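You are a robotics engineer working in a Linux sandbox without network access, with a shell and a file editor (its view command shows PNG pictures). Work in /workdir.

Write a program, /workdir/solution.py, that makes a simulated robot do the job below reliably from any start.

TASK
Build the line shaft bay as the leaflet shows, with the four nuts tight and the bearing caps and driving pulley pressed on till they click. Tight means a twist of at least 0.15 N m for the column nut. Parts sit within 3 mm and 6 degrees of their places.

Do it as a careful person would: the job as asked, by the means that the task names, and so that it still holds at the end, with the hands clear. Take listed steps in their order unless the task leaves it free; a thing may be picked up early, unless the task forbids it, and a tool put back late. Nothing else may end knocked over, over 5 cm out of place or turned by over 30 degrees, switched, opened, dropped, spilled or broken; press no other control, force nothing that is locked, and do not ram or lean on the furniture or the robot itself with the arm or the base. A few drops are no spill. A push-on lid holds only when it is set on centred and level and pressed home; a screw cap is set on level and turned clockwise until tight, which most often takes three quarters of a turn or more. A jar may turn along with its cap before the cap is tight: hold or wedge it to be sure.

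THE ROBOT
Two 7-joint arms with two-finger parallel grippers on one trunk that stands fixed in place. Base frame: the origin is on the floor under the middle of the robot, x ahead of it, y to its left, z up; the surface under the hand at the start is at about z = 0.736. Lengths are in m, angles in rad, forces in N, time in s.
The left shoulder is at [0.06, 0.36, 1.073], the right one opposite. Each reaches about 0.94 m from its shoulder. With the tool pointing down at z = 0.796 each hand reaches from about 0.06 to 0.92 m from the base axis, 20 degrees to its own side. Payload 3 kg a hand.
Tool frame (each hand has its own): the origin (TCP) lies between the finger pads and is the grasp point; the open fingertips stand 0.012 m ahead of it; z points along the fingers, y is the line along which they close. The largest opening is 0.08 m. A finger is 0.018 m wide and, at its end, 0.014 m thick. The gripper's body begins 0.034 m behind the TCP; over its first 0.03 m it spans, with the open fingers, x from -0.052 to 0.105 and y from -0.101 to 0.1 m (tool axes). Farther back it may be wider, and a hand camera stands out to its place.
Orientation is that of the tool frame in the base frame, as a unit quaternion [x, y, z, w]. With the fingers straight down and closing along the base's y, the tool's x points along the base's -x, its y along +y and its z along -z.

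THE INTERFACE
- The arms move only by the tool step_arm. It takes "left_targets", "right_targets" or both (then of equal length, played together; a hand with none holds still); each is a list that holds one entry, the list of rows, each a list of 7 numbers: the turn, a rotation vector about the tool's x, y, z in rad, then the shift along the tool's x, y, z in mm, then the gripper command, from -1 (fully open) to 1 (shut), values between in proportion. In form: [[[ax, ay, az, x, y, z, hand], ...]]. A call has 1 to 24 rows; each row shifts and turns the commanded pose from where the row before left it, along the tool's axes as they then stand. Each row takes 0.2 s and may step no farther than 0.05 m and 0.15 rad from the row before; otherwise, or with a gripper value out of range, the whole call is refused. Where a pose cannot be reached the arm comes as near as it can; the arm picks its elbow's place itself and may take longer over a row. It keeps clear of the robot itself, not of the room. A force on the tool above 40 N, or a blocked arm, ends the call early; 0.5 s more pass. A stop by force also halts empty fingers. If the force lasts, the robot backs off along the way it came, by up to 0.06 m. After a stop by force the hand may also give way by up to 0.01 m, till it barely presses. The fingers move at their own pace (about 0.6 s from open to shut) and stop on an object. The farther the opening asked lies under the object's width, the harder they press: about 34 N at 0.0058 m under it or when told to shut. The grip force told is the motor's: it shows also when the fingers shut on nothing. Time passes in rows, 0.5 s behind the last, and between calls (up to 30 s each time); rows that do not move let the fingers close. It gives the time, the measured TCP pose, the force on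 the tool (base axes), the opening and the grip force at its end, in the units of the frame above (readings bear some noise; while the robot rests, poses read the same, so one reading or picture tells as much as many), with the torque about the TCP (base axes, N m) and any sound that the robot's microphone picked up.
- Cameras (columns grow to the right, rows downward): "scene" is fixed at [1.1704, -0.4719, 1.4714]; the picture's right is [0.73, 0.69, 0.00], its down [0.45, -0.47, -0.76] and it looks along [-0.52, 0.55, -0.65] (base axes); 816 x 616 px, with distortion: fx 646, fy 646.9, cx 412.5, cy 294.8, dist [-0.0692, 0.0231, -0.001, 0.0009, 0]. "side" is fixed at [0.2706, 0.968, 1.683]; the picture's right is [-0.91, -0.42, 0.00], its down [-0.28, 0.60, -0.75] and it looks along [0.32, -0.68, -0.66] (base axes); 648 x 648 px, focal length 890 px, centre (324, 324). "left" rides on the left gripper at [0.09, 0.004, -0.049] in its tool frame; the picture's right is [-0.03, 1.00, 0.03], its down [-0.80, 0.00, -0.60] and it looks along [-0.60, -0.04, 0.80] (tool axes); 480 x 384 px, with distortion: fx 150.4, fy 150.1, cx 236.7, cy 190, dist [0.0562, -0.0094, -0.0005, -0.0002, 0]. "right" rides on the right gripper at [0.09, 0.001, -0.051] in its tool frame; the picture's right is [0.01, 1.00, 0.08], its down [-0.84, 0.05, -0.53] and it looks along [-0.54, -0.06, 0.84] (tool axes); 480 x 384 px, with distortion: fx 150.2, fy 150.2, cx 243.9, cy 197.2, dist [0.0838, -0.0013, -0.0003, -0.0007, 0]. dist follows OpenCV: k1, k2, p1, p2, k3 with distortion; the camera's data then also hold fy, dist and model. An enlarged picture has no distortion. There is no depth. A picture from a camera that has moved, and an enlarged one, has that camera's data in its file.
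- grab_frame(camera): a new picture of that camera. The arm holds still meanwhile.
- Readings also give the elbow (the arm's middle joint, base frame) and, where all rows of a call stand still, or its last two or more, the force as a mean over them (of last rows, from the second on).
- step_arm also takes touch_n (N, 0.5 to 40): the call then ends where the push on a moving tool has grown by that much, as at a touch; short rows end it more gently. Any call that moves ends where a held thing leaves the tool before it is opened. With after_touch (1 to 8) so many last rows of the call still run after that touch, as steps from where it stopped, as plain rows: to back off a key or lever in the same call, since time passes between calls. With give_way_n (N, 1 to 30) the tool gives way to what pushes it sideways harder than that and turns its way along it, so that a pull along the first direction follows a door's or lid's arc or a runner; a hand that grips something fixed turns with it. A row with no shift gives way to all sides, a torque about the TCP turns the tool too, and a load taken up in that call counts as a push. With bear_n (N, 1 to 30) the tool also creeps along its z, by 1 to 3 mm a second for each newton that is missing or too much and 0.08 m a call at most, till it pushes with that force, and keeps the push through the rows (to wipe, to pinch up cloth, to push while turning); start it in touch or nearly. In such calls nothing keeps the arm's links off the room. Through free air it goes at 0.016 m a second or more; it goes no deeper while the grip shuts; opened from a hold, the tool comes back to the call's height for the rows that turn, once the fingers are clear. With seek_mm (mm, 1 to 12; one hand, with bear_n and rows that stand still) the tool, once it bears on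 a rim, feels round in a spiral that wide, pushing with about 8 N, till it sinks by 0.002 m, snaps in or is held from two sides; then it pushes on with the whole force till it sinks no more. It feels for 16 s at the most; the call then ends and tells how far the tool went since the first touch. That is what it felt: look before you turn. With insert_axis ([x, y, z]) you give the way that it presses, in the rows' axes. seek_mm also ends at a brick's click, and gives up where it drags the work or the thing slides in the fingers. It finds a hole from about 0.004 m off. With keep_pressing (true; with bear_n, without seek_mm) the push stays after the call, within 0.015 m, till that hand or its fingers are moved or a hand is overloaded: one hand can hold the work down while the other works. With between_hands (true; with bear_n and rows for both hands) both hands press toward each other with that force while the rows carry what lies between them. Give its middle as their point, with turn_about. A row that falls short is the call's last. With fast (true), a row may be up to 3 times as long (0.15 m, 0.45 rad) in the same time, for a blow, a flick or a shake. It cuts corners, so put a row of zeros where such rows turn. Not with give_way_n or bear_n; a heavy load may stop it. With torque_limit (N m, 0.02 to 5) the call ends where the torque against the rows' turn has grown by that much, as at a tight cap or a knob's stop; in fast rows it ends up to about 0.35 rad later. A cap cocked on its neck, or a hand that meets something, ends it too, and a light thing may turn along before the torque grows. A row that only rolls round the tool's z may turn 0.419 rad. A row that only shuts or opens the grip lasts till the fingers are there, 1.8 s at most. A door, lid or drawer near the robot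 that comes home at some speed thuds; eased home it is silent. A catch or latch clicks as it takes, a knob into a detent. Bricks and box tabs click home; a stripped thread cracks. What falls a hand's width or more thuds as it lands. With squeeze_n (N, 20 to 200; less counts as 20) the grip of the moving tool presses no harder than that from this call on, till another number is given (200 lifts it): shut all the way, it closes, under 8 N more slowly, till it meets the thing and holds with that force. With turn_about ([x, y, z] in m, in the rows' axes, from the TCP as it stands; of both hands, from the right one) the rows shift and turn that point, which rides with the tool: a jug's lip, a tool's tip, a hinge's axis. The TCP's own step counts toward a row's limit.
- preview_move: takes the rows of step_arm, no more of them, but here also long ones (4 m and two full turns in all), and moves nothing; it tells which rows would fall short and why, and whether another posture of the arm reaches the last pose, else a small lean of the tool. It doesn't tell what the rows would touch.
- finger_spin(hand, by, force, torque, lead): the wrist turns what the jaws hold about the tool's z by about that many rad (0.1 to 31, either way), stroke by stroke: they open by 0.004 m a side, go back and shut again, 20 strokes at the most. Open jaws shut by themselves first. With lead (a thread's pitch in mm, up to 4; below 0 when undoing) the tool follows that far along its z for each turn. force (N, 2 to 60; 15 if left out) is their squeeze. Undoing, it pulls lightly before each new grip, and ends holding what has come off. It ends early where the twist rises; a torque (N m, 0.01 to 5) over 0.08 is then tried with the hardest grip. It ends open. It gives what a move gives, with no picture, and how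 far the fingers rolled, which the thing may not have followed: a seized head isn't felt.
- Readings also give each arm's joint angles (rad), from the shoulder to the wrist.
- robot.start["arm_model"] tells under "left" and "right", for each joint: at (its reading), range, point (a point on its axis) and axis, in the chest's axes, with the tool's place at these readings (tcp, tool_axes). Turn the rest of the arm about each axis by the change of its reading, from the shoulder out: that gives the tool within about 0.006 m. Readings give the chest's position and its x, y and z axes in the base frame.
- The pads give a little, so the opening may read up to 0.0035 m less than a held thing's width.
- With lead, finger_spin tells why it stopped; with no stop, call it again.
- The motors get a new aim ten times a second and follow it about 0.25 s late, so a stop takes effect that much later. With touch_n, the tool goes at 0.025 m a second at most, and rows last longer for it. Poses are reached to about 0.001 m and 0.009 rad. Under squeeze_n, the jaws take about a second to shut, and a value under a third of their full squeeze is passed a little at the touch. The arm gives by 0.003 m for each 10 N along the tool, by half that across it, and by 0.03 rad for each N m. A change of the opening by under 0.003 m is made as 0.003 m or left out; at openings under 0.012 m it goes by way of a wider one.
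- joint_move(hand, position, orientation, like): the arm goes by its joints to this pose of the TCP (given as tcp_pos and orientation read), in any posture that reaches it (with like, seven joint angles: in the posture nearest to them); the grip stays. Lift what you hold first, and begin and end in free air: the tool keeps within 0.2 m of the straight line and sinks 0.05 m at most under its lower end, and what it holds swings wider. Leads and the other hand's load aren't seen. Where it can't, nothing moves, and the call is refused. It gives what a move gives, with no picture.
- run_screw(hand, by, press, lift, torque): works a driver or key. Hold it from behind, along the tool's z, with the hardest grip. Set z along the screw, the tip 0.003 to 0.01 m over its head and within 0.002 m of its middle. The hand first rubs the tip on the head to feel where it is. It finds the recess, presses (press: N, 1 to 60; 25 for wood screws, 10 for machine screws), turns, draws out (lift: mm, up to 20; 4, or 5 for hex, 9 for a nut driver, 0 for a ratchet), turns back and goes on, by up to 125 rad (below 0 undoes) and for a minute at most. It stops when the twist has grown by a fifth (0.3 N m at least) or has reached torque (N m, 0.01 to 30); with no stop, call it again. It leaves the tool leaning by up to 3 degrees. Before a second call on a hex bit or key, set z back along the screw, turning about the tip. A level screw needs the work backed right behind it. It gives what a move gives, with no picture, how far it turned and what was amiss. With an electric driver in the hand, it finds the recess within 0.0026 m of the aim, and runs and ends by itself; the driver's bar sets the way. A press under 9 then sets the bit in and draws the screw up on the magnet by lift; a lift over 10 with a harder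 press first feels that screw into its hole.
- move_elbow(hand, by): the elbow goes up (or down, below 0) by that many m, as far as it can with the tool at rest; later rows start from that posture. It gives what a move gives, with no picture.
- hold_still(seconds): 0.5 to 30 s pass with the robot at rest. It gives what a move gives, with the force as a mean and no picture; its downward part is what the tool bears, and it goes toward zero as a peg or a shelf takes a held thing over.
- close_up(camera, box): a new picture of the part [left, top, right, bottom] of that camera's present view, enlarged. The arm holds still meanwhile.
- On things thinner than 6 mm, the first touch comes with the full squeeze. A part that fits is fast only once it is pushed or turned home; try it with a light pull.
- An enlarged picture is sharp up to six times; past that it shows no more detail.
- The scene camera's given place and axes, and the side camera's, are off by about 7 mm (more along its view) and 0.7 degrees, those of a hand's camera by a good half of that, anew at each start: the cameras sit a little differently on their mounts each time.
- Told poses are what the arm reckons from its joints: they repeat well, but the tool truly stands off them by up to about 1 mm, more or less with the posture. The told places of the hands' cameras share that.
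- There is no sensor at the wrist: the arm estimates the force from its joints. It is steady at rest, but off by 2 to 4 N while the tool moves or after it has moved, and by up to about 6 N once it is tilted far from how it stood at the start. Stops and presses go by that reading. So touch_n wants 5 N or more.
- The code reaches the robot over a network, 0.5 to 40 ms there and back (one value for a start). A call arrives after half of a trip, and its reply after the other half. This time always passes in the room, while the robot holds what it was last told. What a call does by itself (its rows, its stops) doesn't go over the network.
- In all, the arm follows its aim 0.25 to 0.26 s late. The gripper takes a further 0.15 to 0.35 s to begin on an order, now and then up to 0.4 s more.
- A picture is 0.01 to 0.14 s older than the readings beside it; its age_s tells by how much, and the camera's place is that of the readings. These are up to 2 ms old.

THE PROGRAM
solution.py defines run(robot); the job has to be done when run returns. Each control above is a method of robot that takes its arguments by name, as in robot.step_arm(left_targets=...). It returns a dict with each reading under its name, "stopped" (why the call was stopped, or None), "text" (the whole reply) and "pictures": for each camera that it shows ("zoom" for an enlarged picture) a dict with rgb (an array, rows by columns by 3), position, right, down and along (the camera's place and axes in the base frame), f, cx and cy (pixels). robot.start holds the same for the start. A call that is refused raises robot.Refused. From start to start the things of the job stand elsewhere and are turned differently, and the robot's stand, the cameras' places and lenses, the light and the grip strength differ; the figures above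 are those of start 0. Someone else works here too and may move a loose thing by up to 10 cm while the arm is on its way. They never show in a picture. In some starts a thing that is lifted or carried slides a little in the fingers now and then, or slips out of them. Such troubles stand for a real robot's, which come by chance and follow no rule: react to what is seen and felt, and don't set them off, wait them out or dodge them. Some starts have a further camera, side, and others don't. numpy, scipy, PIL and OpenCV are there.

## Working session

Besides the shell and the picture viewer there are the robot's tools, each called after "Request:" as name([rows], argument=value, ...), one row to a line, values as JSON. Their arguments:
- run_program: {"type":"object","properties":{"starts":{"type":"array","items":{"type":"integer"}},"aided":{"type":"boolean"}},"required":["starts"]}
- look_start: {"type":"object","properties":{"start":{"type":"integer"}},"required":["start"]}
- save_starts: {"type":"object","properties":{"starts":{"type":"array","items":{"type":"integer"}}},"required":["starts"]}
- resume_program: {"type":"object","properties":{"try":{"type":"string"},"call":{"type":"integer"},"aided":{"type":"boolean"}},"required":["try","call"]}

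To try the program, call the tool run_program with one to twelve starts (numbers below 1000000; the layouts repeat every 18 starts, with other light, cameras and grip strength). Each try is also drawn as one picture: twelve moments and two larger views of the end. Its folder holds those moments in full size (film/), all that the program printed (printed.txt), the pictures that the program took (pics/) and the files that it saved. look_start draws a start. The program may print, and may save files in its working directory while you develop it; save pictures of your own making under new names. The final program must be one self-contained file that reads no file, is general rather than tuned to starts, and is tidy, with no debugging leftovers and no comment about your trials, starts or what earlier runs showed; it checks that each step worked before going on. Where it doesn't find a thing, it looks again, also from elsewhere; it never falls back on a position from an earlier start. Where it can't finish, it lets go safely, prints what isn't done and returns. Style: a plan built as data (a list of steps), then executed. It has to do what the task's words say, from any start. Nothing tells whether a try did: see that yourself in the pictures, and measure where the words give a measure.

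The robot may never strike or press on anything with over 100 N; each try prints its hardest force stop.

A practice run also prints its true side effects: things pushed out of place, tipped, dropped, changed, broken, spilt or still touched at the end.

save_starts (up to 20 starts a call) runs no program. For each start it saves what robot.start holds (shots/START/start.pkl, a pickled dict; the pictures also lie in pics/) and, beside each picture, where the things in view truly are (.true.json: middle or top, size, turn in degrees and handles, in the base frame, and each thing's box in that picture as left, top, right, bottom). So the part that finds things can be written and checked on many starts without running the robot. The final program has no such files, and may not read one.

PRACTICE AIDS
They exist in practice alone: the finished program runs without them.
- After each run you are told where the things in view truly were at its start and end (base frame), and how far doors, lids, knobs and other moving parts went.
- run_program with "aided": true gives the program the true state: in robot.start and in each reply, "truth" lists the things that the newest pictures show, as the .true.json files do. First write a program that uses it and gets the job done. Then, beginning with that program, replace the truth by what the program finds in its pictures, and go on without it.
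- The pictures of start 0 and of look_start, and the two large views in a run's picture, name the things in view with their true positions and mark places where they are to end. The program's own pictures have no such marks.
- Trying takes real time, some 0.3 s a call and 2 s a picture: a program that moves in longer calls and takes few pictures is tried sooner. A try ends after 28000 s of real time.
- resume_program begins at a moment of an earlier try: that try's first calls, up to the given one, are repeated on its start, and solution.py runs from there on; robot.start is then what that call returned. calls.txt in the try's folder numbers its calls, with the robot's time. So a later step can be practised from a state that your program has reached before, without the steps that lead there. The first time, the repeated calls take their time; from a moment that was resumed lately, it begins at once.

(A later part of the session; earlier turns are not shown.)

Request:
run_program(starts=[107,108,109,110,111,112,113,114])

```text
start 107: the program ran to its end; ended at 880 s after 620 calls; force stops 0; side effects: lb girder was dropped, not set down; picture: runs/047_start107/film.png
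truly, at the start (base frame, m): bay floor middle [0.717, -0.168, 0.752], turned -90.0 degrees; bay column middle [0.808, 0.046, 0.804], turned -91.0 degrees; bay column middle [0.899, -0.025, 0.804], turned -82.0 degrees; bay column middle [0.826, -0.387, 0.804], turned -102.0 degrees; bay column middle [0.887, -0.434, 0.804], turned -69.0 degrees; bay girder middle [0.736, 0.17, 0.748], turned -88.0 degrees; shaft bearing middle [0.747, 0.105, 0.752], turned -126.0 degrees; bay girder middle [0.763, 0.224, 0.748], turned -95.0 degrees; shaft bearing middle [0.565, 0.068, 0.752], turned -71.0 degrees; line shaft middle [0.697, -0.425, 0.77], turned -178.0 degrees; column nut middle [0.584, -0.15, 0.745], turned -63.0 degrees; column nut middle [0.555, -0.027, 0.745], turned -67.0 degrees; column nut middle [0.559, -0.213, 0.745], turned -122.0 degrees; column nut middle [0.527, -0.246, 0.745], turned -74.0 degrees; bearing cap middle [0.696, 0.043, 0.749], turned -72.0 degrees; bearing cap middle [0.625, 0.074, 0.749], turned -123.0 degrees
truly, at the end (base frame, m): bay floor middle [0.717, -0.168, 0.752], turned -90.0 degrees; bay column middle [0.662, -0.093, 0.824], turned 180.0 degrees; bay column middle [0.662, -0.243, 0.824], turned 0.0 degrees; bay column middle [0.772, -0.093, 0.824], turned -90.0 degrees; bay column middle [0.772, -0.243, 0.824], turned -90.0 degrees; bay girder middle [0.718, -0.243, 0.873], turned -90.0 degrees; shaft bearing middle [0.769, 0.12, 0.745], turned -111.0 degrees; bay girder middle [0.717, -0.093, 0.873], turned -90.0 degrees; shaft bearing middle [0.565, 0.068, 0.752], turned -71.0 degrees; line shaft middle [0.697, -0.425, 0.77], turned -178.0 degrees; column nut middle [0.584, -0.15, 0.745], turned -63.0 degrees;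 column nut middle [0.555, -0.027, 0.745], turned -67.0 degrees; column nut middle [0.559, -0.213, 0.745], turned -122.0 degrees; column nut middle [0.527, -0.246, 0.745], turned -74.0 degrees; bearing cap middle [0.553, 0.02, 0.749], turned 0.0 degrees; bearing cap middle [0.625, 0.074, 0.749], turned -123.0 degrees
295 left girder: the girder slipped out of the fingers
318 left girder: the girder slipped out of the fingers
464 right girder: the girder is not where it was
481 right girder: the girder is not where it was
499 right girder: the girder is not where it was
513 right girder: the girder is not where it was
542 right girder: the girder slipped out of the fingers
570 right girder: the girder slipped out of the fingers
calls 620 real 905

start 108: the program ran to its end; ended at 782 s after 552 calls; force stops 0; side effects: none; picture: runs/047_start108/film.png
truly, at the start (base frame, m): bay floor middle [0.762, 0.062, 0.751], turned -100.0 degrees; bay column middle [0.836, 0.271, 0.803], turned -100.0 degrees; bay column middle [0.782, 0.262, 0.803], turned -70.0 degrees; bay column middle [0.881, -0.091, 0.803], turned -92.0 degrees; bay column middle [0.948, -0.145, 0.803], turned -110.0 degrees; bay girder middle [0.559, 0.366, 0.747], turned -62.0 degrees; shaft bearing middle [0.718, 0.281, 0.75], turned -74.0 degrees; bay girder middle [0.73, 0.429, 0.747], turned -83.0 degrees; shaft bearing middle [0.789, 0.357, 0.75], turned -91.0 degrees; line shaft middle [0.778, -0.219, 0.769], turned 177.0 degrees; column nut middle [0.624, 0.053, 0.744], turned -99.0 degrees; column nut middle [0.56, 0.06, 0.744], turned -108.0 degrees; column nut middle [0.619, -0.016, 0.744], turned -107.0 degrees; column nut middle [0.692, -0.099, 0.744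], turned -88.0 degrees; bearing cap middle [0.623, 0.279, 0.748], turned -67.0 degrees; bearing cap middle [0.564, 0.32, 0.748], turned -56.0 degrees
truly, at the end (base frame, m): bay floor middle [0.762, 0.062, 0.751], turned -100.0 degrees; bay column middle [0.803, -0.022, 0.823], turned -100.0 degrees; bay column middle [0.83, 0.126, 0.823], turned -10.0 degrees; bay column middle [0.722, 0.146, 0.823], turned -100.0 degrees; bay column middle [0.695, -0.002, 0.823], turned -10.0 degrees; bay girder middle [0.776, 0.135, 0.872], turned 80.0 degrees; shaft bearing middle [0.718, 0.281, 0.75], turned -74.0 degrees; bay girder middle [0.75, -0.012, 0.865], turned 80.0 degrees; shaft bearing middle [0.568, -0.06, 0.75], turned 180.0 degrees; line shaft middle [0.778, -0.219, 0.769], turned 177.0 degrees; column nut middle [0.624, 0.053, 0.744], turned -99.0 degrees; column nut middle [0.56, 0.06, 0.744], turned -108.0 degrees; column nut middle [0.619, -0.016, 0.744], turned -107.0 degrees; column nut middle [0.56, 0.0, 0.744], turned -148.0 degrees; bearing cap middle [0.623, 0.279, 0.748], turned -67.0 degrees; bearing cap middle [0.564, 0.32, 0.748], turned -56.0 degrees
201 far right column: the column slipped out of the fingers
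258 near left column: the column slipped out of the fingers
358 left girder: the girder slipped out of the fingers
382 left girder: the girder slipped out of the fingers
398 left girder: the girder is not where it was
414 left girder: the girder is not where it was
467 right girder: the bearing is not where it was
502 right girder: the girder is not where it was
calls 552 real 936

start 109: the program ran to its end; ended at 1444 s after 792 calls; force stops 1, the hardest at 62 N; side effects: none; picture: runs/047_start109/film.png
truly, at the start (base frame, m): bay floor middle [0.807, -0.135, 0.753], turned -106.0 degrees; bay column middle [0.818, 0.034, 0.805], turned -53.0 degrees; bay column middle [0.893, 0.085, 0.805], turned -89.0 degrees; bay column middle [0.788, -0.302, 0.805], turned -71.0 degrees; bay column middle [0.892, -0.383, 0.805], turned -109.0 degrees; bay girder middle [0.77, 0.234, 0.749], turned -99.0 degrees; shaft bearing middle [0.571, 0.089, 0.753], turned 80.0 degrees; bay girder middle [0.778, 0.319, 0.749], turned -111.0 degrees; shaft bearing middle [0.719, 0.115, 0.753], turned 52.0 degrees; line shaft middle [0.711, -0.425, 0.771], turned 172.0 degrees; column nut middle [0.633, -0.122, 0.746], turned -104.0 degrees; column nut middle [0.673, -0.032, 0.746], turned -66.0 degrees; column nut middle [0.561, -0.047, 0.746], turned -101.0 degrees; column nut middle [0.612, -0.238, 0.746], turned -118.0 degrees; bearing cap middle [0.661, 0.099, 0.75], turned -80.0 degrees; bearing cap middle [0.806, 0.148, 0.75], turned -94.0 degrees
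truly, at the end (base frame, m): bay floor middle [0.807, -0.135, 0.753], turned -106.0 degrees; bay column middle [0.881, -0.078, 0.825], turned -106.0 degrees; bay column middle [0.733, -0.191, 0.825], turned -106.0 degrees; bay column middle [0.838, -0.222, 0.825], turned -16.0 degrees; bay column middle [0.776, -0.048, 0.825], turned -16.0 degrees; bay girder middle [0.786, -0.206, 0.874], turned -106.0 degrees; shaft bearing middle [0.552, 0.0, 0.753], turned 180.0 degrees; bay girder middle [0.828, -0.063, 0.874], turned 73.0 degrees; shaft bearing middle [0.749, 0.129, 0.753], turned -36.0 degrees; line shaft middle [0.711, -0.425, 0.771], turned 172.0 degrees; column nut middle [0.633, -0.122, 0.746], turned -104.0 degrees; column nut middle [0.673, -0.032, 0.746], turned -66.0 degrees; column nut middle [0.561, -0.047, 0.746], turned -101.0 degrees; column nut middle [0.612, -0.238, 0.746], turned -118.0 degrees; bearing cap middle [0.661, 0.099, 0.75], turned -80.0 degrees; bearing cap middle [0.806, 0.148, 0.75], turned -94.0 degrees
284 left girder: the girder slipped out of the fingers
310 left girder: the girder slipped out of the fingers
396 right girder: the girder is not where it was
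424 right girder: the girder slipped out of the fingers
516 right girder: the fingers missed the girder
551 right girder: the fingers missed the girder
590 right girder: the girder is not where it was
623 right girder: the right arm was stopped: stopped in row 3 (right hand): the force on the tool passed its limit at 62 N (the readings are from after the stop); the commanded pose is now the measured one
634 right girder: the fingers missed the girder
669 right girder: the girder slipped out of the fingers
calls 792 real 1679

start 110: the program ran to its end; ended at 650 s after 502 calls; force stops 0; side effects: lb girder was dropped, not set down; lb girder was dropped, not set down; picture: runs/047_start110/film.png
truly, at the start (base frame, m): bay floor middle [0.79, 0.14, 0.751], turned -73.0 degrees; bay column middle [0.73, 0.358, 0.803], turned -37.0 degrees; bay column middle [0.842, 0.407, 0.803], turned -58.0 degrees; bay column middle [0.882, 0.002, 0.803], turned -105.0 degrees; bay column middle [0.93, -0.096, 0.803], turned -65.0 degrees; bay girder middle [0.602, 0.428, 0.747], turned -97.0 degrees; shaft bearing middle [0.663, 0.36, 0.751], turned -80.0 degrees; bay girder middle [0.586, 0.562, 0.747], turned -77.0 degrees; shaft bearing middle [0.513, 0.34, 0.751], turned 85.0 degrees; line shaft middle [0.826, -0.127, 0.769], turned -175.0 degrees; column nut middle [0.624, 0.146, 0.744], turned -66.0 degrees; column nut middle [0.622, 0.235, 0.744], turned -77.0 degrees; column nut middle [0.614, 0.01, 0.744], turned -94.0 degrees; column nut middle [0.682, 0.033, 0.744], turned -36.0 degrees; bearing cap middle [0.588, 0.345, 0.748], turned -65.0 degrees; bearing cap middle [0.713, 0.457, 0.748], turned 138.0 degrees
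truly, at the end (base frame, m): bay floor middle [0.79, 0.14, 0.751], turned -73.0 degrees; bay column middle [0.821, 0.229, 0.823], turned -73.0 degrees; bay column middle [0.865, 0.085, 0.823], turned 17.0 degrees; bay column middle [0.715, 0.195, 0.823], turned -73.0 degrees; bay column middle [0.76, 0.052, 0.823], turned -72.0 degrees; bay girder middle [0.768, 0.212, 0.872], turned 108.0 degrees; shaft bearing middle [0.663, 0.361, 0.751], turned -80.0 degrees; bay girder middle [0.813, 0.068, 0.872], turned -72.0 degrees; shaft bearing middle [0.513, 0.34, 0.751], turned 85.0 degrees; line shaft middle [0.826, -0.127, 0.769], turned -175.0 degrees; column nut middle [0.624, 0.146, 0.744], turned -66.0 degrees; column nut middle [0.622, 0.235, 0.744], turned -77.0 degrees; column nut middle [0.614, 0.01, 0.744], turned -94.0 degrees; column nut middle [0.682, 0.033, 0.744], turned -36.0 degrees; bearing cap middle [0.588, 0.345, 0.748], turned -65.0 degrees; bearing cap middle [0.713, 0.457, 0.748], turned 138.0 degrees
277 left girder: the girder slipped out of the fingers
408 right girder: the girder slipped out of the fingers
431 right girder: the girder slipped out of the fingers
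455 right girder: the girder slipped out of the fingers
calls 502 real 780

start 111: the program ran to its end; ended at 640 s after 509 calls; force stops 0; side effects: none; picture: runs/047_start111/film.png
truly, at the start (base frame, m): bay floor middle [0.779, -0.114, 0.763], turned -100.0 degrees; bay column middle [0.85, 0.066, 0.815], turned -90.0 degrees; bay column middle [0.869, 0.137, 0.815], turned -67.0 degrees; bay column middle [0.88, -0.298, 0.815], turned -139.0 degrees; bay column middle [0.826, -0.414, 0.815], turned -102.0 degrees; bay girder middle [0.693, 0.229, 0.76], turned -93.0 degrees; shaft bearing middle [0.737, 0.087, 0.763], turned -67.0 degrees; bay girder middle [0.761, 0.369, 0.76], turned -91.0 degrees; shaft bearing middle [0.643, 0.08, 0.763], turned -63.0 degrees; line shaft middle [0.728, -0.445, 0.781], turned -162.0 degrees; column nut middle [0.589, -0.085, 0.756], turned -92.0 degrees; column nut middle [0.635, 0.028, 0.756], turned -124.0 degrees; column nut middle [0.619, -0.146, 0.756], turned -97.0 degrees; column nut middle [0.602, -0.267, 0.756], turned -87.0 degrees; bearing cap middle [0.799, 0.134, 0.76], turned -74.0 degrees; bearing cap middle [0.631, 0.136, 0.76], turned -95.0 degrees
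truly, at the end (base frame, m): bay floor middle [0.779, -0.114, 0.763], turned -100.0 degrees; bay column middle [0.737, -0.031, 0.835], turned -100.0 degrees; bay column middle [0.712, -0.179, 0.835], turned -10.0 degrees; bay column middle [0.846, -0.05, 0.835], turned 170.0 degrees; bay column middle [0.82, -0.198, 0.835], turned -100.0 degrees; bay girder middle [0.791, -0.04, 0.885], turned -100.0 degrees; shaft bearing middle [0.739, 0.086, 0.763], turned -63.0 degrees; bay girder middle [0.766, -0.188, 0.885], turned 80.0 degrees; shaft bearing middle [0.643, 0.08, 0.763], turned -63.0 degrees; line shaft middle [0.728, -0.445, 0.781], turned -162.0 degrees; column nut middle [0.589, -0.085, 0.756], turned -92.0 degrees; column nut middle [0.635, 0.028, 0.756], turned -124.0 degrees; column nut middle [0.619, -0.146, 0.756], turned -97.0 degrees; column nut middle [0.602, -0.267, 0.756], turned -87.0 degrees; bearing cap middle [0.799, 0.134, 0.76], turned -74.0 degrees; bearing cap middle [0.631, 0.136, 0.76], turned -95.0 degrees
131 far left column: the column slipped out of the fingers
255 near right column: the column slipped out of the fingers
278 near right column: the column is not where it was
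372 left girder: the girder slipped out of the fingers
434 right girder: the girder slipped out of the fingers
calls 509 real 727

start 112: the program ran to its end; ended at 711 s after 541 calls; force stops 0; side effects: none; picture: runs/047_start112/film.png
truly, at the start (base frame, m): bay floor middle [0.784, 0.012, 0.761], turned -76.0 degrees; bay column middle [0.858, 0.271, 0.813], turned -77.0 degrees; bay column middle [0.88, 0.359, 0.813], turned -48.0 degrees; bay column middle [0.853, -0.135, 0.813], turned -65.0 degrees; bay column middle [0.958, -0.219, 0.813], turned -68.0 degrees; bay girder middle [0.663, 0.397, 0.758], turned -47.0 degrees; shaft bearing middle [0.779, 0.269, 0.761], turned -87.0 degrees; bay girder middle [0.617, 0.471, 0.758], turned -62.0 degrees; shaft bearing middle [0.773, 0.216, 0.761], turned -94.0 degrees; line shaft middle [0.76, -0.291, 0.779], turned -162.0 degrees; column nut middle [0.639, 0.055, 0.754], turned -74.0 degrees; column nut middle [0.576, 0.111, 0.754], turned -61.0 degrees; column nut middle [0.625, -0.019, 0.754], turned -67.0 degrees; column nut middle [0.66, -0.063, 0.754], turned -41.0 degrees; bearing cap middle [0.585, 0.237, 0.758], turned -57.0 degrees; bearing cap middle [0.69, 0.188, 0.758], turned -67.0 degrees
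truly, at the end (base frame, m): bay floor middle [0.784, 0.012, 0.761], turned -76.0 degrees; bay column middle [0.749, -0.074, 0.833], turned 14.0 degrees; bay column middle [0.819, 0.098, 0.833], turned -166.0 degrees; bay column middle [0.856, -0.048, 0.833], turned -76.0 degrees; bay column middle [0.713, 0.071, 0.833], turned 14.0 degrees; bay girder middle [0.766, 0.085, 0.883], turned -75.0 degrees; shaft bearing middle [0.779, 0.269, 0.761], turned -87.0 degrees; bay girder middle [0.803, -0.061, 0.883], turned -76.0 degrees; shaft bearing middle [0.773, 0.216, 0.761], turned -94.0 degrees; line shaft middle [0.76, -0.291, 0.779], turned -162.0 degrees; column nut middle [0.639, 0.055, 0.754], turned -74.0 degrees; column nut middle [0.576, 0.111, 0.754], turned -61.0 degrees; column nut middle [0.625, -0.019, 0.754], turned -67.0 degrees; column nut middle [0.66, -0.063, 0.754], turned -41.0 degrees; bearing cap middle [0.585, 0.237, 0.758], turned -57.0 degrees; bearing cap middle [0.69, 0.188, 0.758], turned -67.0 degrees
140 far left column: the column slipped out of the fingers
166 far left column: the column slipped out of the fingers
407 right girder: the girder is not where it was
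431 right girder: the girder slipped out of the fingers
calls 541 real 784

start 113: the program ran to its end; ended at 765 s after 573 calls; force stops 0; side effects: none; picture: runs/047_start113/film.png
truly, at the start (base frame, m): bay floor middle [0.769, -0.215, 0.764], turned -97.0 degrees; bay column middle [0.75, -0.044, 0.816], turned -109.0 degrees; bay column middle [0.84, 0.028, 0.816], turned -116.0 degrees; bay column middle [0.817, -0.412, 0.816], turned -117.0 degrees; bay column middle [0.775, -0.447, 0.816], turned -74.0 degrees; bay girder middle [0.759, 0.156, 0.76], turned -99.0 degrees; shaft bearing middle [0.647, -0.002, 0.764], turned -93.0 degrees; bay girder middle [0.769, 0.224, 0.76], turned -99.0 degrees; shaft bearing middle [0.798, 0.1, 0.764], turned -89.0 degrees; line shaft middle [0.66, -0.471, 0.782], turned 177.0 degrees; column nut middle [0.559, -0.12, 0.757], turned -131.0 degrees; column nut middle [0.641, -0.112, 0.757], turned -116.0 degrees; column nut middle [0.635, -0.205, 0.757], turned -150.0 degrees; column nut middle [0.53, -0.169, 0.757], turned -80.0 degrees; bearing cap middle [0.629, 0.082, 0.761], turned -77.0 degrees; bearing cap middle [0.715, 0.01, 0.761], turned -103.0 degrees
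truly, at the end (base frame, m): bay floor middle [0.769, -0.215, 0.764], turned -97.0 degrees; bay column middle [0.833, -0.147, 0.836], turned 173.0 degrees; bay column middle [0.705, -0.282, 0.836], turned 173.0 degrees; bay column middle [0.724, -0.134, 0.836], turned -7.0 degrees; bay column middle [0.815, -0.296, 0.836], turned -97.0 degrees; bay girder middle [0.78, -0.14, 0.885], turned 83.0 degrees; shaft bearing middle [0.647, -0.002, 0.764], turned -93.0 degrees; bay girder middle [0.761, -0.288, 0.885], turned 83.0 degrees; shaft bearing middle [0.798, 0.1, 0.764], turned -89.0 degrees; line shaft middle [0.66, -0.471, 0.782], turned 177.0 degrees; column nut middle [0.559, -0.12, 0.757], turned -131.0 degrees; column nut middle [0.641, -0.112, 0.757], turned -116.0 degrees; column nut middle [0.635, -0.205, 0.757], turned -150.0 degrees; column nut middle [0.53, -0.169, 0.757], turned -80.0 degrees; bearing cap middle [0.643, 0.08, 0.761], turned -75.0 degrees; bearing cap middle [0.715, 0.01, 0.761], turned -103.0 degrees
127 far left column: the column slipped out of the fingers
150 far left column: the column slipped out of the fingers
243 near left column: the column slipped out of the fingers
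383 left girder: the girder is not where it was
413 left girder: the girder slipped out of the fingers
437 left girder: the girder slipped out of the fingers
454 left girder: the girder is not where it was
calls 573 real 828

start 114: the program ran to its end; ended at 719 s after 550 calls; force stops 0; side effects: none; picture: runs/047_start114/film.png
truly, at the start (base frame, m): bay floor middle [0.751, -0.051, 0.759], turned -85.0 degrees; bay column middle [0.83, 0.154, 0.811], turned -123.0 degrees; bay column middle [0.881, 0.275, 0.811], turned -138.0 degrees; bay column middle [0.913, -0.196, 0.811], turned -66.0 degrees; bay column middle [0.831, -0.218, 0.811], turned -70.0 degrees; bay girder middle [0.703, 0.312, 0.756], turned -85.0 degrees; shaft bearing middle [0.69, 0.176, 0.759], turned -89.0 degrees; bay girder middle [0.735, 0.447, 0.756], turned -69.0 degrees; shaft bearing middle [0.825, 0.197, 0.759], turned -94.0 degrees; line shaft middle [0.746, -0.325, 0.777], turned 165.0 degrees; column nut middle [0.558, 0.013, 0.752], turned -113.0 degrees; column nut middle [0.567, 0.086, 0.752], turned -84.0 degrees; column nut middle [0.566, -0.05, 0.752], turned -54.0 degrees; column nut middle [0.584, -0.159, 0.752], turned -92.0 degrees; bearing cap middle [0.725, 0.251, 0.756], turned -88.0 degrees; bearing cap middle [0.565, 0.227, 0.756], turned -99.0 degrees
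truly, at the end (base frame, m): bay floor middle [0.751, -0.051, 0.759], turned -85.0 degrees; bay column middle [0.799, 0.029, 0.831], turned -85.0 degrees; bay column middle [0.689, 0.019, 0.831], turned -175.0 degrees; bay column middle [0.813, -0.12, 0.831], turned -85.0 degrees; bay column middle [0.703, -0.13, 0.831], turned 95.0 degrees; bay girder middle [0.758, -0.126, 0.881], turned 95.0 degrees; shaft bearing middle [0.689, 0.175, 0.759], turned -90.0 degrees; bay girder middle [0.743, 0.024, 0.881], turned -85.0 degrees; shaft bearing middle [0.85, 0.224, 0.752], turned -162.0 degrees; line shaft middle [0.746, -0.325, 0.777], turned 165.0 degrees; column nut middle [0.558, 0.013, 0.752], turned -113.0 degrees; column nut middle [0.567, 0.086, 0.752], turned -84.0 degrees; column nut middle [0.566, -0.05, 0.752], turned -54.0 degrees; column nut middle [0.584, -0.159, 0.752], turned -92.0 degrees; bearing cap middle [0.725, 0.251, 0.756], turned -88.0 degrees; bearing cap middle [0.565, 0.227, 0.756], turned -99.0 degrees
182 far right column: the column slipped out of the fingers
398 left girder: the girder slipped out of the fingers
423 left girder: the girder slipped out of the fingers
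448 left girder: the girder slipped out of the fingers
464 left girder: the girder is not where it was
calls 550 real 815
```

```bash
cd /workdir && ls && wc -l src/* && cat ok.sh lg.sh && sh ok.sh 047
```

```text
__pycache__
build.py
cj.py
data
dev.py
e_.py
ed.py
hs.py
lg.sh
main.py
mo.py
montage.py
ms.py
off.py
ok.sh
old
pd.py
pics
ps.py
runs
sheet.py
shots
slips.py
sol_dev.py
sol_drop.py
sol_topple.py
solution.py
src
st.py
start0
states
t1.py
t10.py
t11.py
t12.py
t12.sh
t13.py
t14.py
t15.py
t16.py
t17.py
t18.py
t19.py
t2.py
t20.py
t21.py
t22.py
t23.py
t23b.py
t24.py
t25.py
t25b.py
t26.py
t27.py
t28.py
t29.py
t3.py
t30.py
t31.py
t32.py
t32b.py
t33.py
t34.py
t35.py
t36.py
t37.py
t37.sh
t4.py
t5.py
t6.py
t7.py
t8.py
t9.py
t_.py
truth.py
tw.py
v
  197 src/10_geometry.py
   64 src/20_shapes.py
  226 src/30_vision.py
   79 src/35_chart.py
  244 src/40_arm.py
  522 src/50_bench.py
  190 src/60_survey.py
  400 src/70_skills.py
   46 src/80_plan.py
 1968 total
for d in runs/$1_*; do echo -n "${d##*start}:$(grep -c 'heard: snap' $d/log.txt)/$(grep -c thud $d/log.txt)/$(grep -c FAILED $d/log.txt) "; done; echo
#!/bin/bash
# lg.sh run from to : compact log between call numbers
awk -v a=$2 -v b=$3 '/^#/{n=substr($1,2)+0} n>=a && n<=b' runs/$1/log.txt | sed 's/<_run[a-z_<]*//; s/<run / /; s/  */ /g; s/<fetch<place//; s/\[ /[/g; s/ \]/]/g' | cut -c1-${4:-170}
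107:0/4/0 108:0/2/0 109:0/0/0 110:0/4/0 111:0/2/0 112:0/1/0 113:0/2/0 114:0/3/0 
```

```bash
cd /workdir && cp -r src old/src_047 && cat src/10_geometry.py src/20_shapes.py
```

```text
"""Build the line shaft bay as its leaflet shows.

The hand cameras are calibrated against the finger pads and the bay floor. Every part is then found by
fitting a model of its edges to enlarged pictures: on the table, in the fingers and in its place.
PLAN, at the end of the file, lists the steps. Lengths are in mm and angles in degrees throughout.
"""
import contextlib
import copy
import itertools
from collections import Counter
from dataclasses import dataclass

import cv2
import numpy as np
from scipy.spatial import ConvexHull
from scipy.spatial.distance import cdist
from scipy.spatial.transform import Rotation


class Trouble(Exception):
    """A move or a step did not come out as it should."""


# ---------------------------------------------------------------- poses (4 x 4 matrices)

def frame(axes, origin):
    pose = np.eye(4)
    pose[:3, :3], pose[:3, 3] = axes, origin
    return pose


def shift(x=0.0, y=0.0, z=0.0):
    return frame(np.eye(3), (x, y, z))


def turn(x=0.0, y=0.0, z=0.0):
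    return frame(cv2.Rodrigues(np.radians([x, y, z], dtype=float))[0], (0, 0, 0))


def nudge(six):
    """A shift (the first three numbers) and a turn (the last three) in one pose."""
    return shift(*six[:3]) @ turn(*six[3:6])


def level(x, y, z, yaw):
    return shift(x, y, z) @ turn(z=yaw)


def spun(pose, yaw, point):
    """The pose, turned about the vertical through a point."""
    return level(*point, yaw) @ shift(*-point) @ pose


def inverse(pose):
    return frame(pose[:3, :3].T, -pose[:3, :3].T @ pose[:3, 3])


def apply(pose, points):
    return np.asarray(points, float) @ pose[:3, :3].T + pose[:3, 3]


def wrap(angle, period=360.0):
    return (angle + period / 2) % period - period / 2


def bearing_of(vector):
    return np.degrees(np.arctan2(vector[..., 1], vector[..., 0]))


def tilt_of(pose):
    return np.degrees(np.arccos(np.clip(pose[..., 2, 2], -1, 1)))


def turn_between(a, b):
    """The rotation vector that turns pose a into pose b, in a's axes."""
    return Rotation.from_matrix(a[:3, :3].T @ b[:3, :3]).as_rotvec(degrees=True)


def distance(a, b):
    return np.linalg.norm((a - b)[..., :3, 3], axis=-1)


def angle_between(a, b):
    return np.linalg.norm(turn_between(a, b))


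def blend(a, b, share):
    axes = a[:3, :3] @ turn(*turn_between(a, b) * share)[:3, :3]
    return frame(axes, a[:3, 3] + (b[:3, 3] - a[:3, 3]) * share)


DOWN = turn(y=180)


def hand_pose(point, yaw, lean=0.0):
    """The tool at a point. At yaw 0 its camera is on the robot's side; lean tips the fingers away from it."""
    return level(*point, yaw) @ DOWN @ turn(y=-lean)


def lifted(pose, height):
    """The tool, raised in the plane between its fingers, so that they pass a part without hooking it."""
    rise = (0, 0, 1) - pose[2, 1] * pose[:3, 1]
    return shift(*height * rise / np.linalg.norm(rise)) @ pose


def hand_yaw(pose):
    return wrap(bearing_of(pose[..., :3, 1]) - 90)


# ---------------------------------------------------------------- shapes

def box(x0, x1, y0, y1, z0, z1):
    return np.array(list(itertools.product((x0, x1), (y0, y1), (z0, z1))), float)


def slab(width, length, z0, z1, x=0.0, y=0.0):
    return box(x - width / 2, x + width / 2, y - length / 2, y + length / 2, z0, z1)


def circle(diameter, at, axis=2, y=0.0):
    angles = np.arange(36) * np.pi / 18
    points = np.c_[np.cos(angles) * diameter / 2, np.sin(angles) * diameter / 2, np.full(36, float(at))]
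    return np.roll(points, axis - 2, axis=1) + (0, y, 0)


def turned(*profile, axis=2, y=0.0):
    """A convex body of revolution, from pairs of a diameter and a place along the axis."""
    return np.vstack([circle(diameter, at, axis, y) for diameter, at in profile])


def rod(diameter, start, end, axis=2, y=0.0):
    return turned((diameter, start), (diameter, end), axis=axis, y=y)


def rectangle(width, length, z, x=0.0, y=0.0):
    return slab(width, length, z, z, x, y)[[0, 4, 6, 2]]


class Shape:
    """A union of convex solids, with marks (a closed line and the normal of its face) drawn on them."""

    def __init__(self, solids, marks=(), step=1.5, creases=True):
        self.solids, self.planes, lines, skin = solids, [], [], []
        for corners in solids:
            hull = ConvexHull(corners)
            self.planes.append(np.unique(hull.equations.round(5), axis=0))
            for i, others in enumerate(hull.neighbors):
                for j in others[others > i]:
                    n1, n2 = hull.equations[i, :3], hull.equations[j, :3]
                    if n1 @ n2 < 0.9999:
                        a, b = corners[np.intersect1d(hull.simplices[i], hull.simplices[j])]
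                        lines.append((a, b, n1, n2, creases and n1 @ n2 < 0.8))
                skin.append(self._cover(*corners[hull.simplices[i]], 2 * step))
        for outline, normal in marks:
            lines += [(a, b, normal, normal, True) for a, b in zip(outline, np.roll(outline, 1, axis=0))]
        samples = []
        for a, b, n1, n2, crease in lines:
            length = np.linalg.norm(b - a)
            count = max(1, int(length / step))
            samples += [np.r_[a + (b - a) * (k + 0.5) / count, (b - a) / length, n1, n2, crease, min(1, length / step)]
                        for k in range(count)]
        self.samples = np.array(samples)
        points = np.vstack(skin or [self.samples[:, :3]])
        self.cloud = points[np.unique((points / (2 * step)).round(), axis=0, return_index=True)[1]]
        self.low, self.high = points.min(0), points.max(0)
        self.corners = box(*np.c_[self.low, self.high].ravel())
        self.middle = (self.low + self.high) / 2

    @staticmethod
    def _cover(a, b, c, step):
        count = int(max(np.linalg.norm(b - a), np.linalg.norm(c - a), np.linalg.norm(c - b)) / step) + 1
        u, v = np.mgrid[:count + 1, :count + 1].reshape(2, -1)
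        keep = u + v <= count
        return a + np.outer(u[keep] / count, b - a) + np.outer(v[keep] / count, c - a)

    def hides(self, points, eye, margin=-0.15):
        """For each point, whether this shape stands between it and the eye."""
        hidden = np.zeros(len(points), bool)
        for planes in self.planes:
            outside = points @ planes[:, :3].T + planes[:, 3] - margin
            rate = (eye - points) @ planes[:, :3].T + 1e-9
            cross = -outside / rate
            enter = np.where(rate < 0, cross, 0).max(1)
            leave = np.where(rate > 0, cross, 1).min(1)
            hidden |= np.maximum(enter, 0) < np.minimum(leave, 1)
        return hidden

    def edges(self, eye):
        """Points, directions and weights of the edges that an eye sees."""
        s = self.samples
        first = ((eye - s[:, :3]) * s[:, 6:9]).sum(1) > 0
        second = ((eye - s[:, :3]) * s[:, 9:12]).sum(1) > 0
        s = s[(first != second) | (first & (s[:, 12] > 0))]
        s = s[~self.hides(s[:, :3], eye)]
        return s[:, :3], s[:, 3:6], s[:, 13]


UP = np.array([0.0, 0.0, 1.0])
ALONG = np.array([1.0, 0.0, 0.0])
SIDES = (-1, 1)

# Places in the bay floor's frame: x runs along the shaft towards the pulley, y away from the robot.
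FRAME_X, STUD_Y = 75.0, 55.0
DECK_Z, CAPITAL_Z, GIRDER_TOP_Z, SHAFT_Z, CHEEK_Z = 20.0, 124.6, 141.0, 157.6, 163.5
SHAFT_X, PULLEY_X = 12.7, 96.0
SHAFT_SEAT = shift(SHAFT_X, 0, SHAFT_Z)
SOCKETS = [(x * FRAME_X, y * STUD_Y) for y in (1, -1) for x in SIDES]


def socket_walls(x, y):
    wall = np.array([(u, v, z) for u in (-17.6, 17.6)
                     for v, z in ((14.4, 20), (17.6, 20), (14.4, 29.2), (17.6, 29.2), (16.6, 30.5))])
    return [apply(level(x, y, 0, yaw), wall) for yaw in (0, 90, 180, 270)]


WALLS = [wall for socket in SOCKETS for wall in socket_walls(*socket)]
RIVETS = [(circle(2.5, side * 13, 0, y)[::6] + 8 * UP, side * ALONG) for side in SIDES for y in range(-63, 64, 14)]
FLOOR = Shape([slab(249.4, 175.4, 0, 19.2)], step=3)
DECK = Shape(WALLS, [(rectangle(239.2, 167.8, 19.5), UP)], step=2, creases=False)
COLUMN = Shape([slab(27.9, 27.9, 0, 13.6), turned((24, 13), (24, 16.6), (16, 20.5)), turned((16.9, 15), (14.8, 101)),
                turned((14, 90), (22, 99.9)), slab(23.7, 23.7, 99.8, 104.1), turned((5.8, 103), (5.8, 132), (3.6, 133.6))])
STUD = Shape([turned((5.8, 122), (5.8, 132), (3.6, 133.6))], step=0.7)
GIRDER = Shape([slab(23.7, 145.8, 0, 16), slab(23.5, 38.8, 16, 22.6)],
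               [(circle(7.9, 16, y=side * STUD_Y), UP) for side in SIDES] + RIVETS, step=2)
NUT = Shape([rod(24, 4.4, 15.6), rod(18, 0.3, 4.4)],
            [(circle(23, 16), UP), (circle(6.7, 15.6), UP), (circle(17.6, 0), -UP), (circle(6.7, 0.3), -UP)], creases=False)
BEARING = Shape([slab(16, 32, 0, 10.5)]
                + [np.vstack([box(-8, 8, side * 5.5, side * 16, 10.5, 19.5), box(-8, 8, side * 7.3, side * 16, 21, 21.8)])
                   for side in SIDES]
                + [turned((4, 21.8), (4, 27.8), (2, 29.3), y=side * 11.2) for side in SIDES], step=1.2)
CAP = Shape([slab(15.8, 32.9, 0, 11.7), turned((11, 15.8), (11, 21.8), (8, 23.3), (3, 24))],
            [(circle(5.1, 11.7, y=side * 11.2), UP) for side in SIDES], step=1.2)
SHAFT = Shape([turned((8, -105), (9.9, -103.9), (9.9, 103.9), (8, 105), axis=0)]
              + [rod(17.8, x, x + 4, axis=0) for x in (-77.7, 48.3, 82.7)]
              + [rod(*size, axis=0) for size in ((41.7, -60.3, -49.1), (34, -49.1, -38.1), (25.8, -38.1, -27.6),
                                                 (31.9, 5.5, 33.1))], step=2)
PULLEY = Shape([rod(51.9, -8.7, 8.7, axis=0)],
               [(circle(diameter, side * 8.7, axis=0), side * ALONG) for diameter in (46.1, 19.3) for side in SIDES],
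               step=2)
CRADLE = Shape([box(-105, 78, -24, 24, -32.5, -26.5)] + [slab(16, 34, -26.5, 4, x) for x in (-88, 65)], step=3)
RACK = Shape([slab(36, 58, -30, -18)], step=3)
BUILT_BAY = Shape([slab(184, 156, 20, 165), box(-97, 122, -22, 22, 145, 190)], step=4)
LEAFLET_LEAN = turn(x=60)
LEAFLET = Shape([apply(LEAFLET_LEAN, box(-205, 205, 0, 299, -2, 0))],
                [(apply(LEAFLET_LEAN, rectangle(95, 69, 0, 100.5, 45.5)), LEAFLET_LEAN[:3, 2])], step=5)


def gripper_boxes(gap):
    """The hand as boxes (x0, x1, y0, y1, z0, z1) in the tool frame: pads, fingers, body, camera, wrist."""
    half = gap / 2
    return np.array([(-9, 9, half, half + 14, -6, 12), (-9, 9, -half - 14, -half, -6, 12),
                     (-11, 11, half + 5, half + 27, -34, -8), (-11, 11, -half - 27, -half - 5, -34, -8),
                     (-33, 33, -101, 101, -160, -34), (-52, -33, -20, 20, -90, -45),
                     (33, 110, -20, 20, -85, -35), (-47, 47, -47, 47, -290, -105)], float)


def pad_shape(gap):
    """The edges of the finger pads that the hand's own camera sees sharply."""
    lines = np.array([((8.7, 2, 10.3), (8.7, 6.5, 10.3)), ((-8.7, 1.5, -5), (-8.7, 6.5, -5)),
                      ((8.7, 9.43, -4.5), (8.7, 9.43, 9.5)), ((7.7, 8.04, -5.3), (-7.7, 8.04, -5.3))])
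    return Shape([], [((line + (0, gap / 2, 0)) * (1, side, 1), ALONG) for line in lines for side in SIDES], step=1)
```

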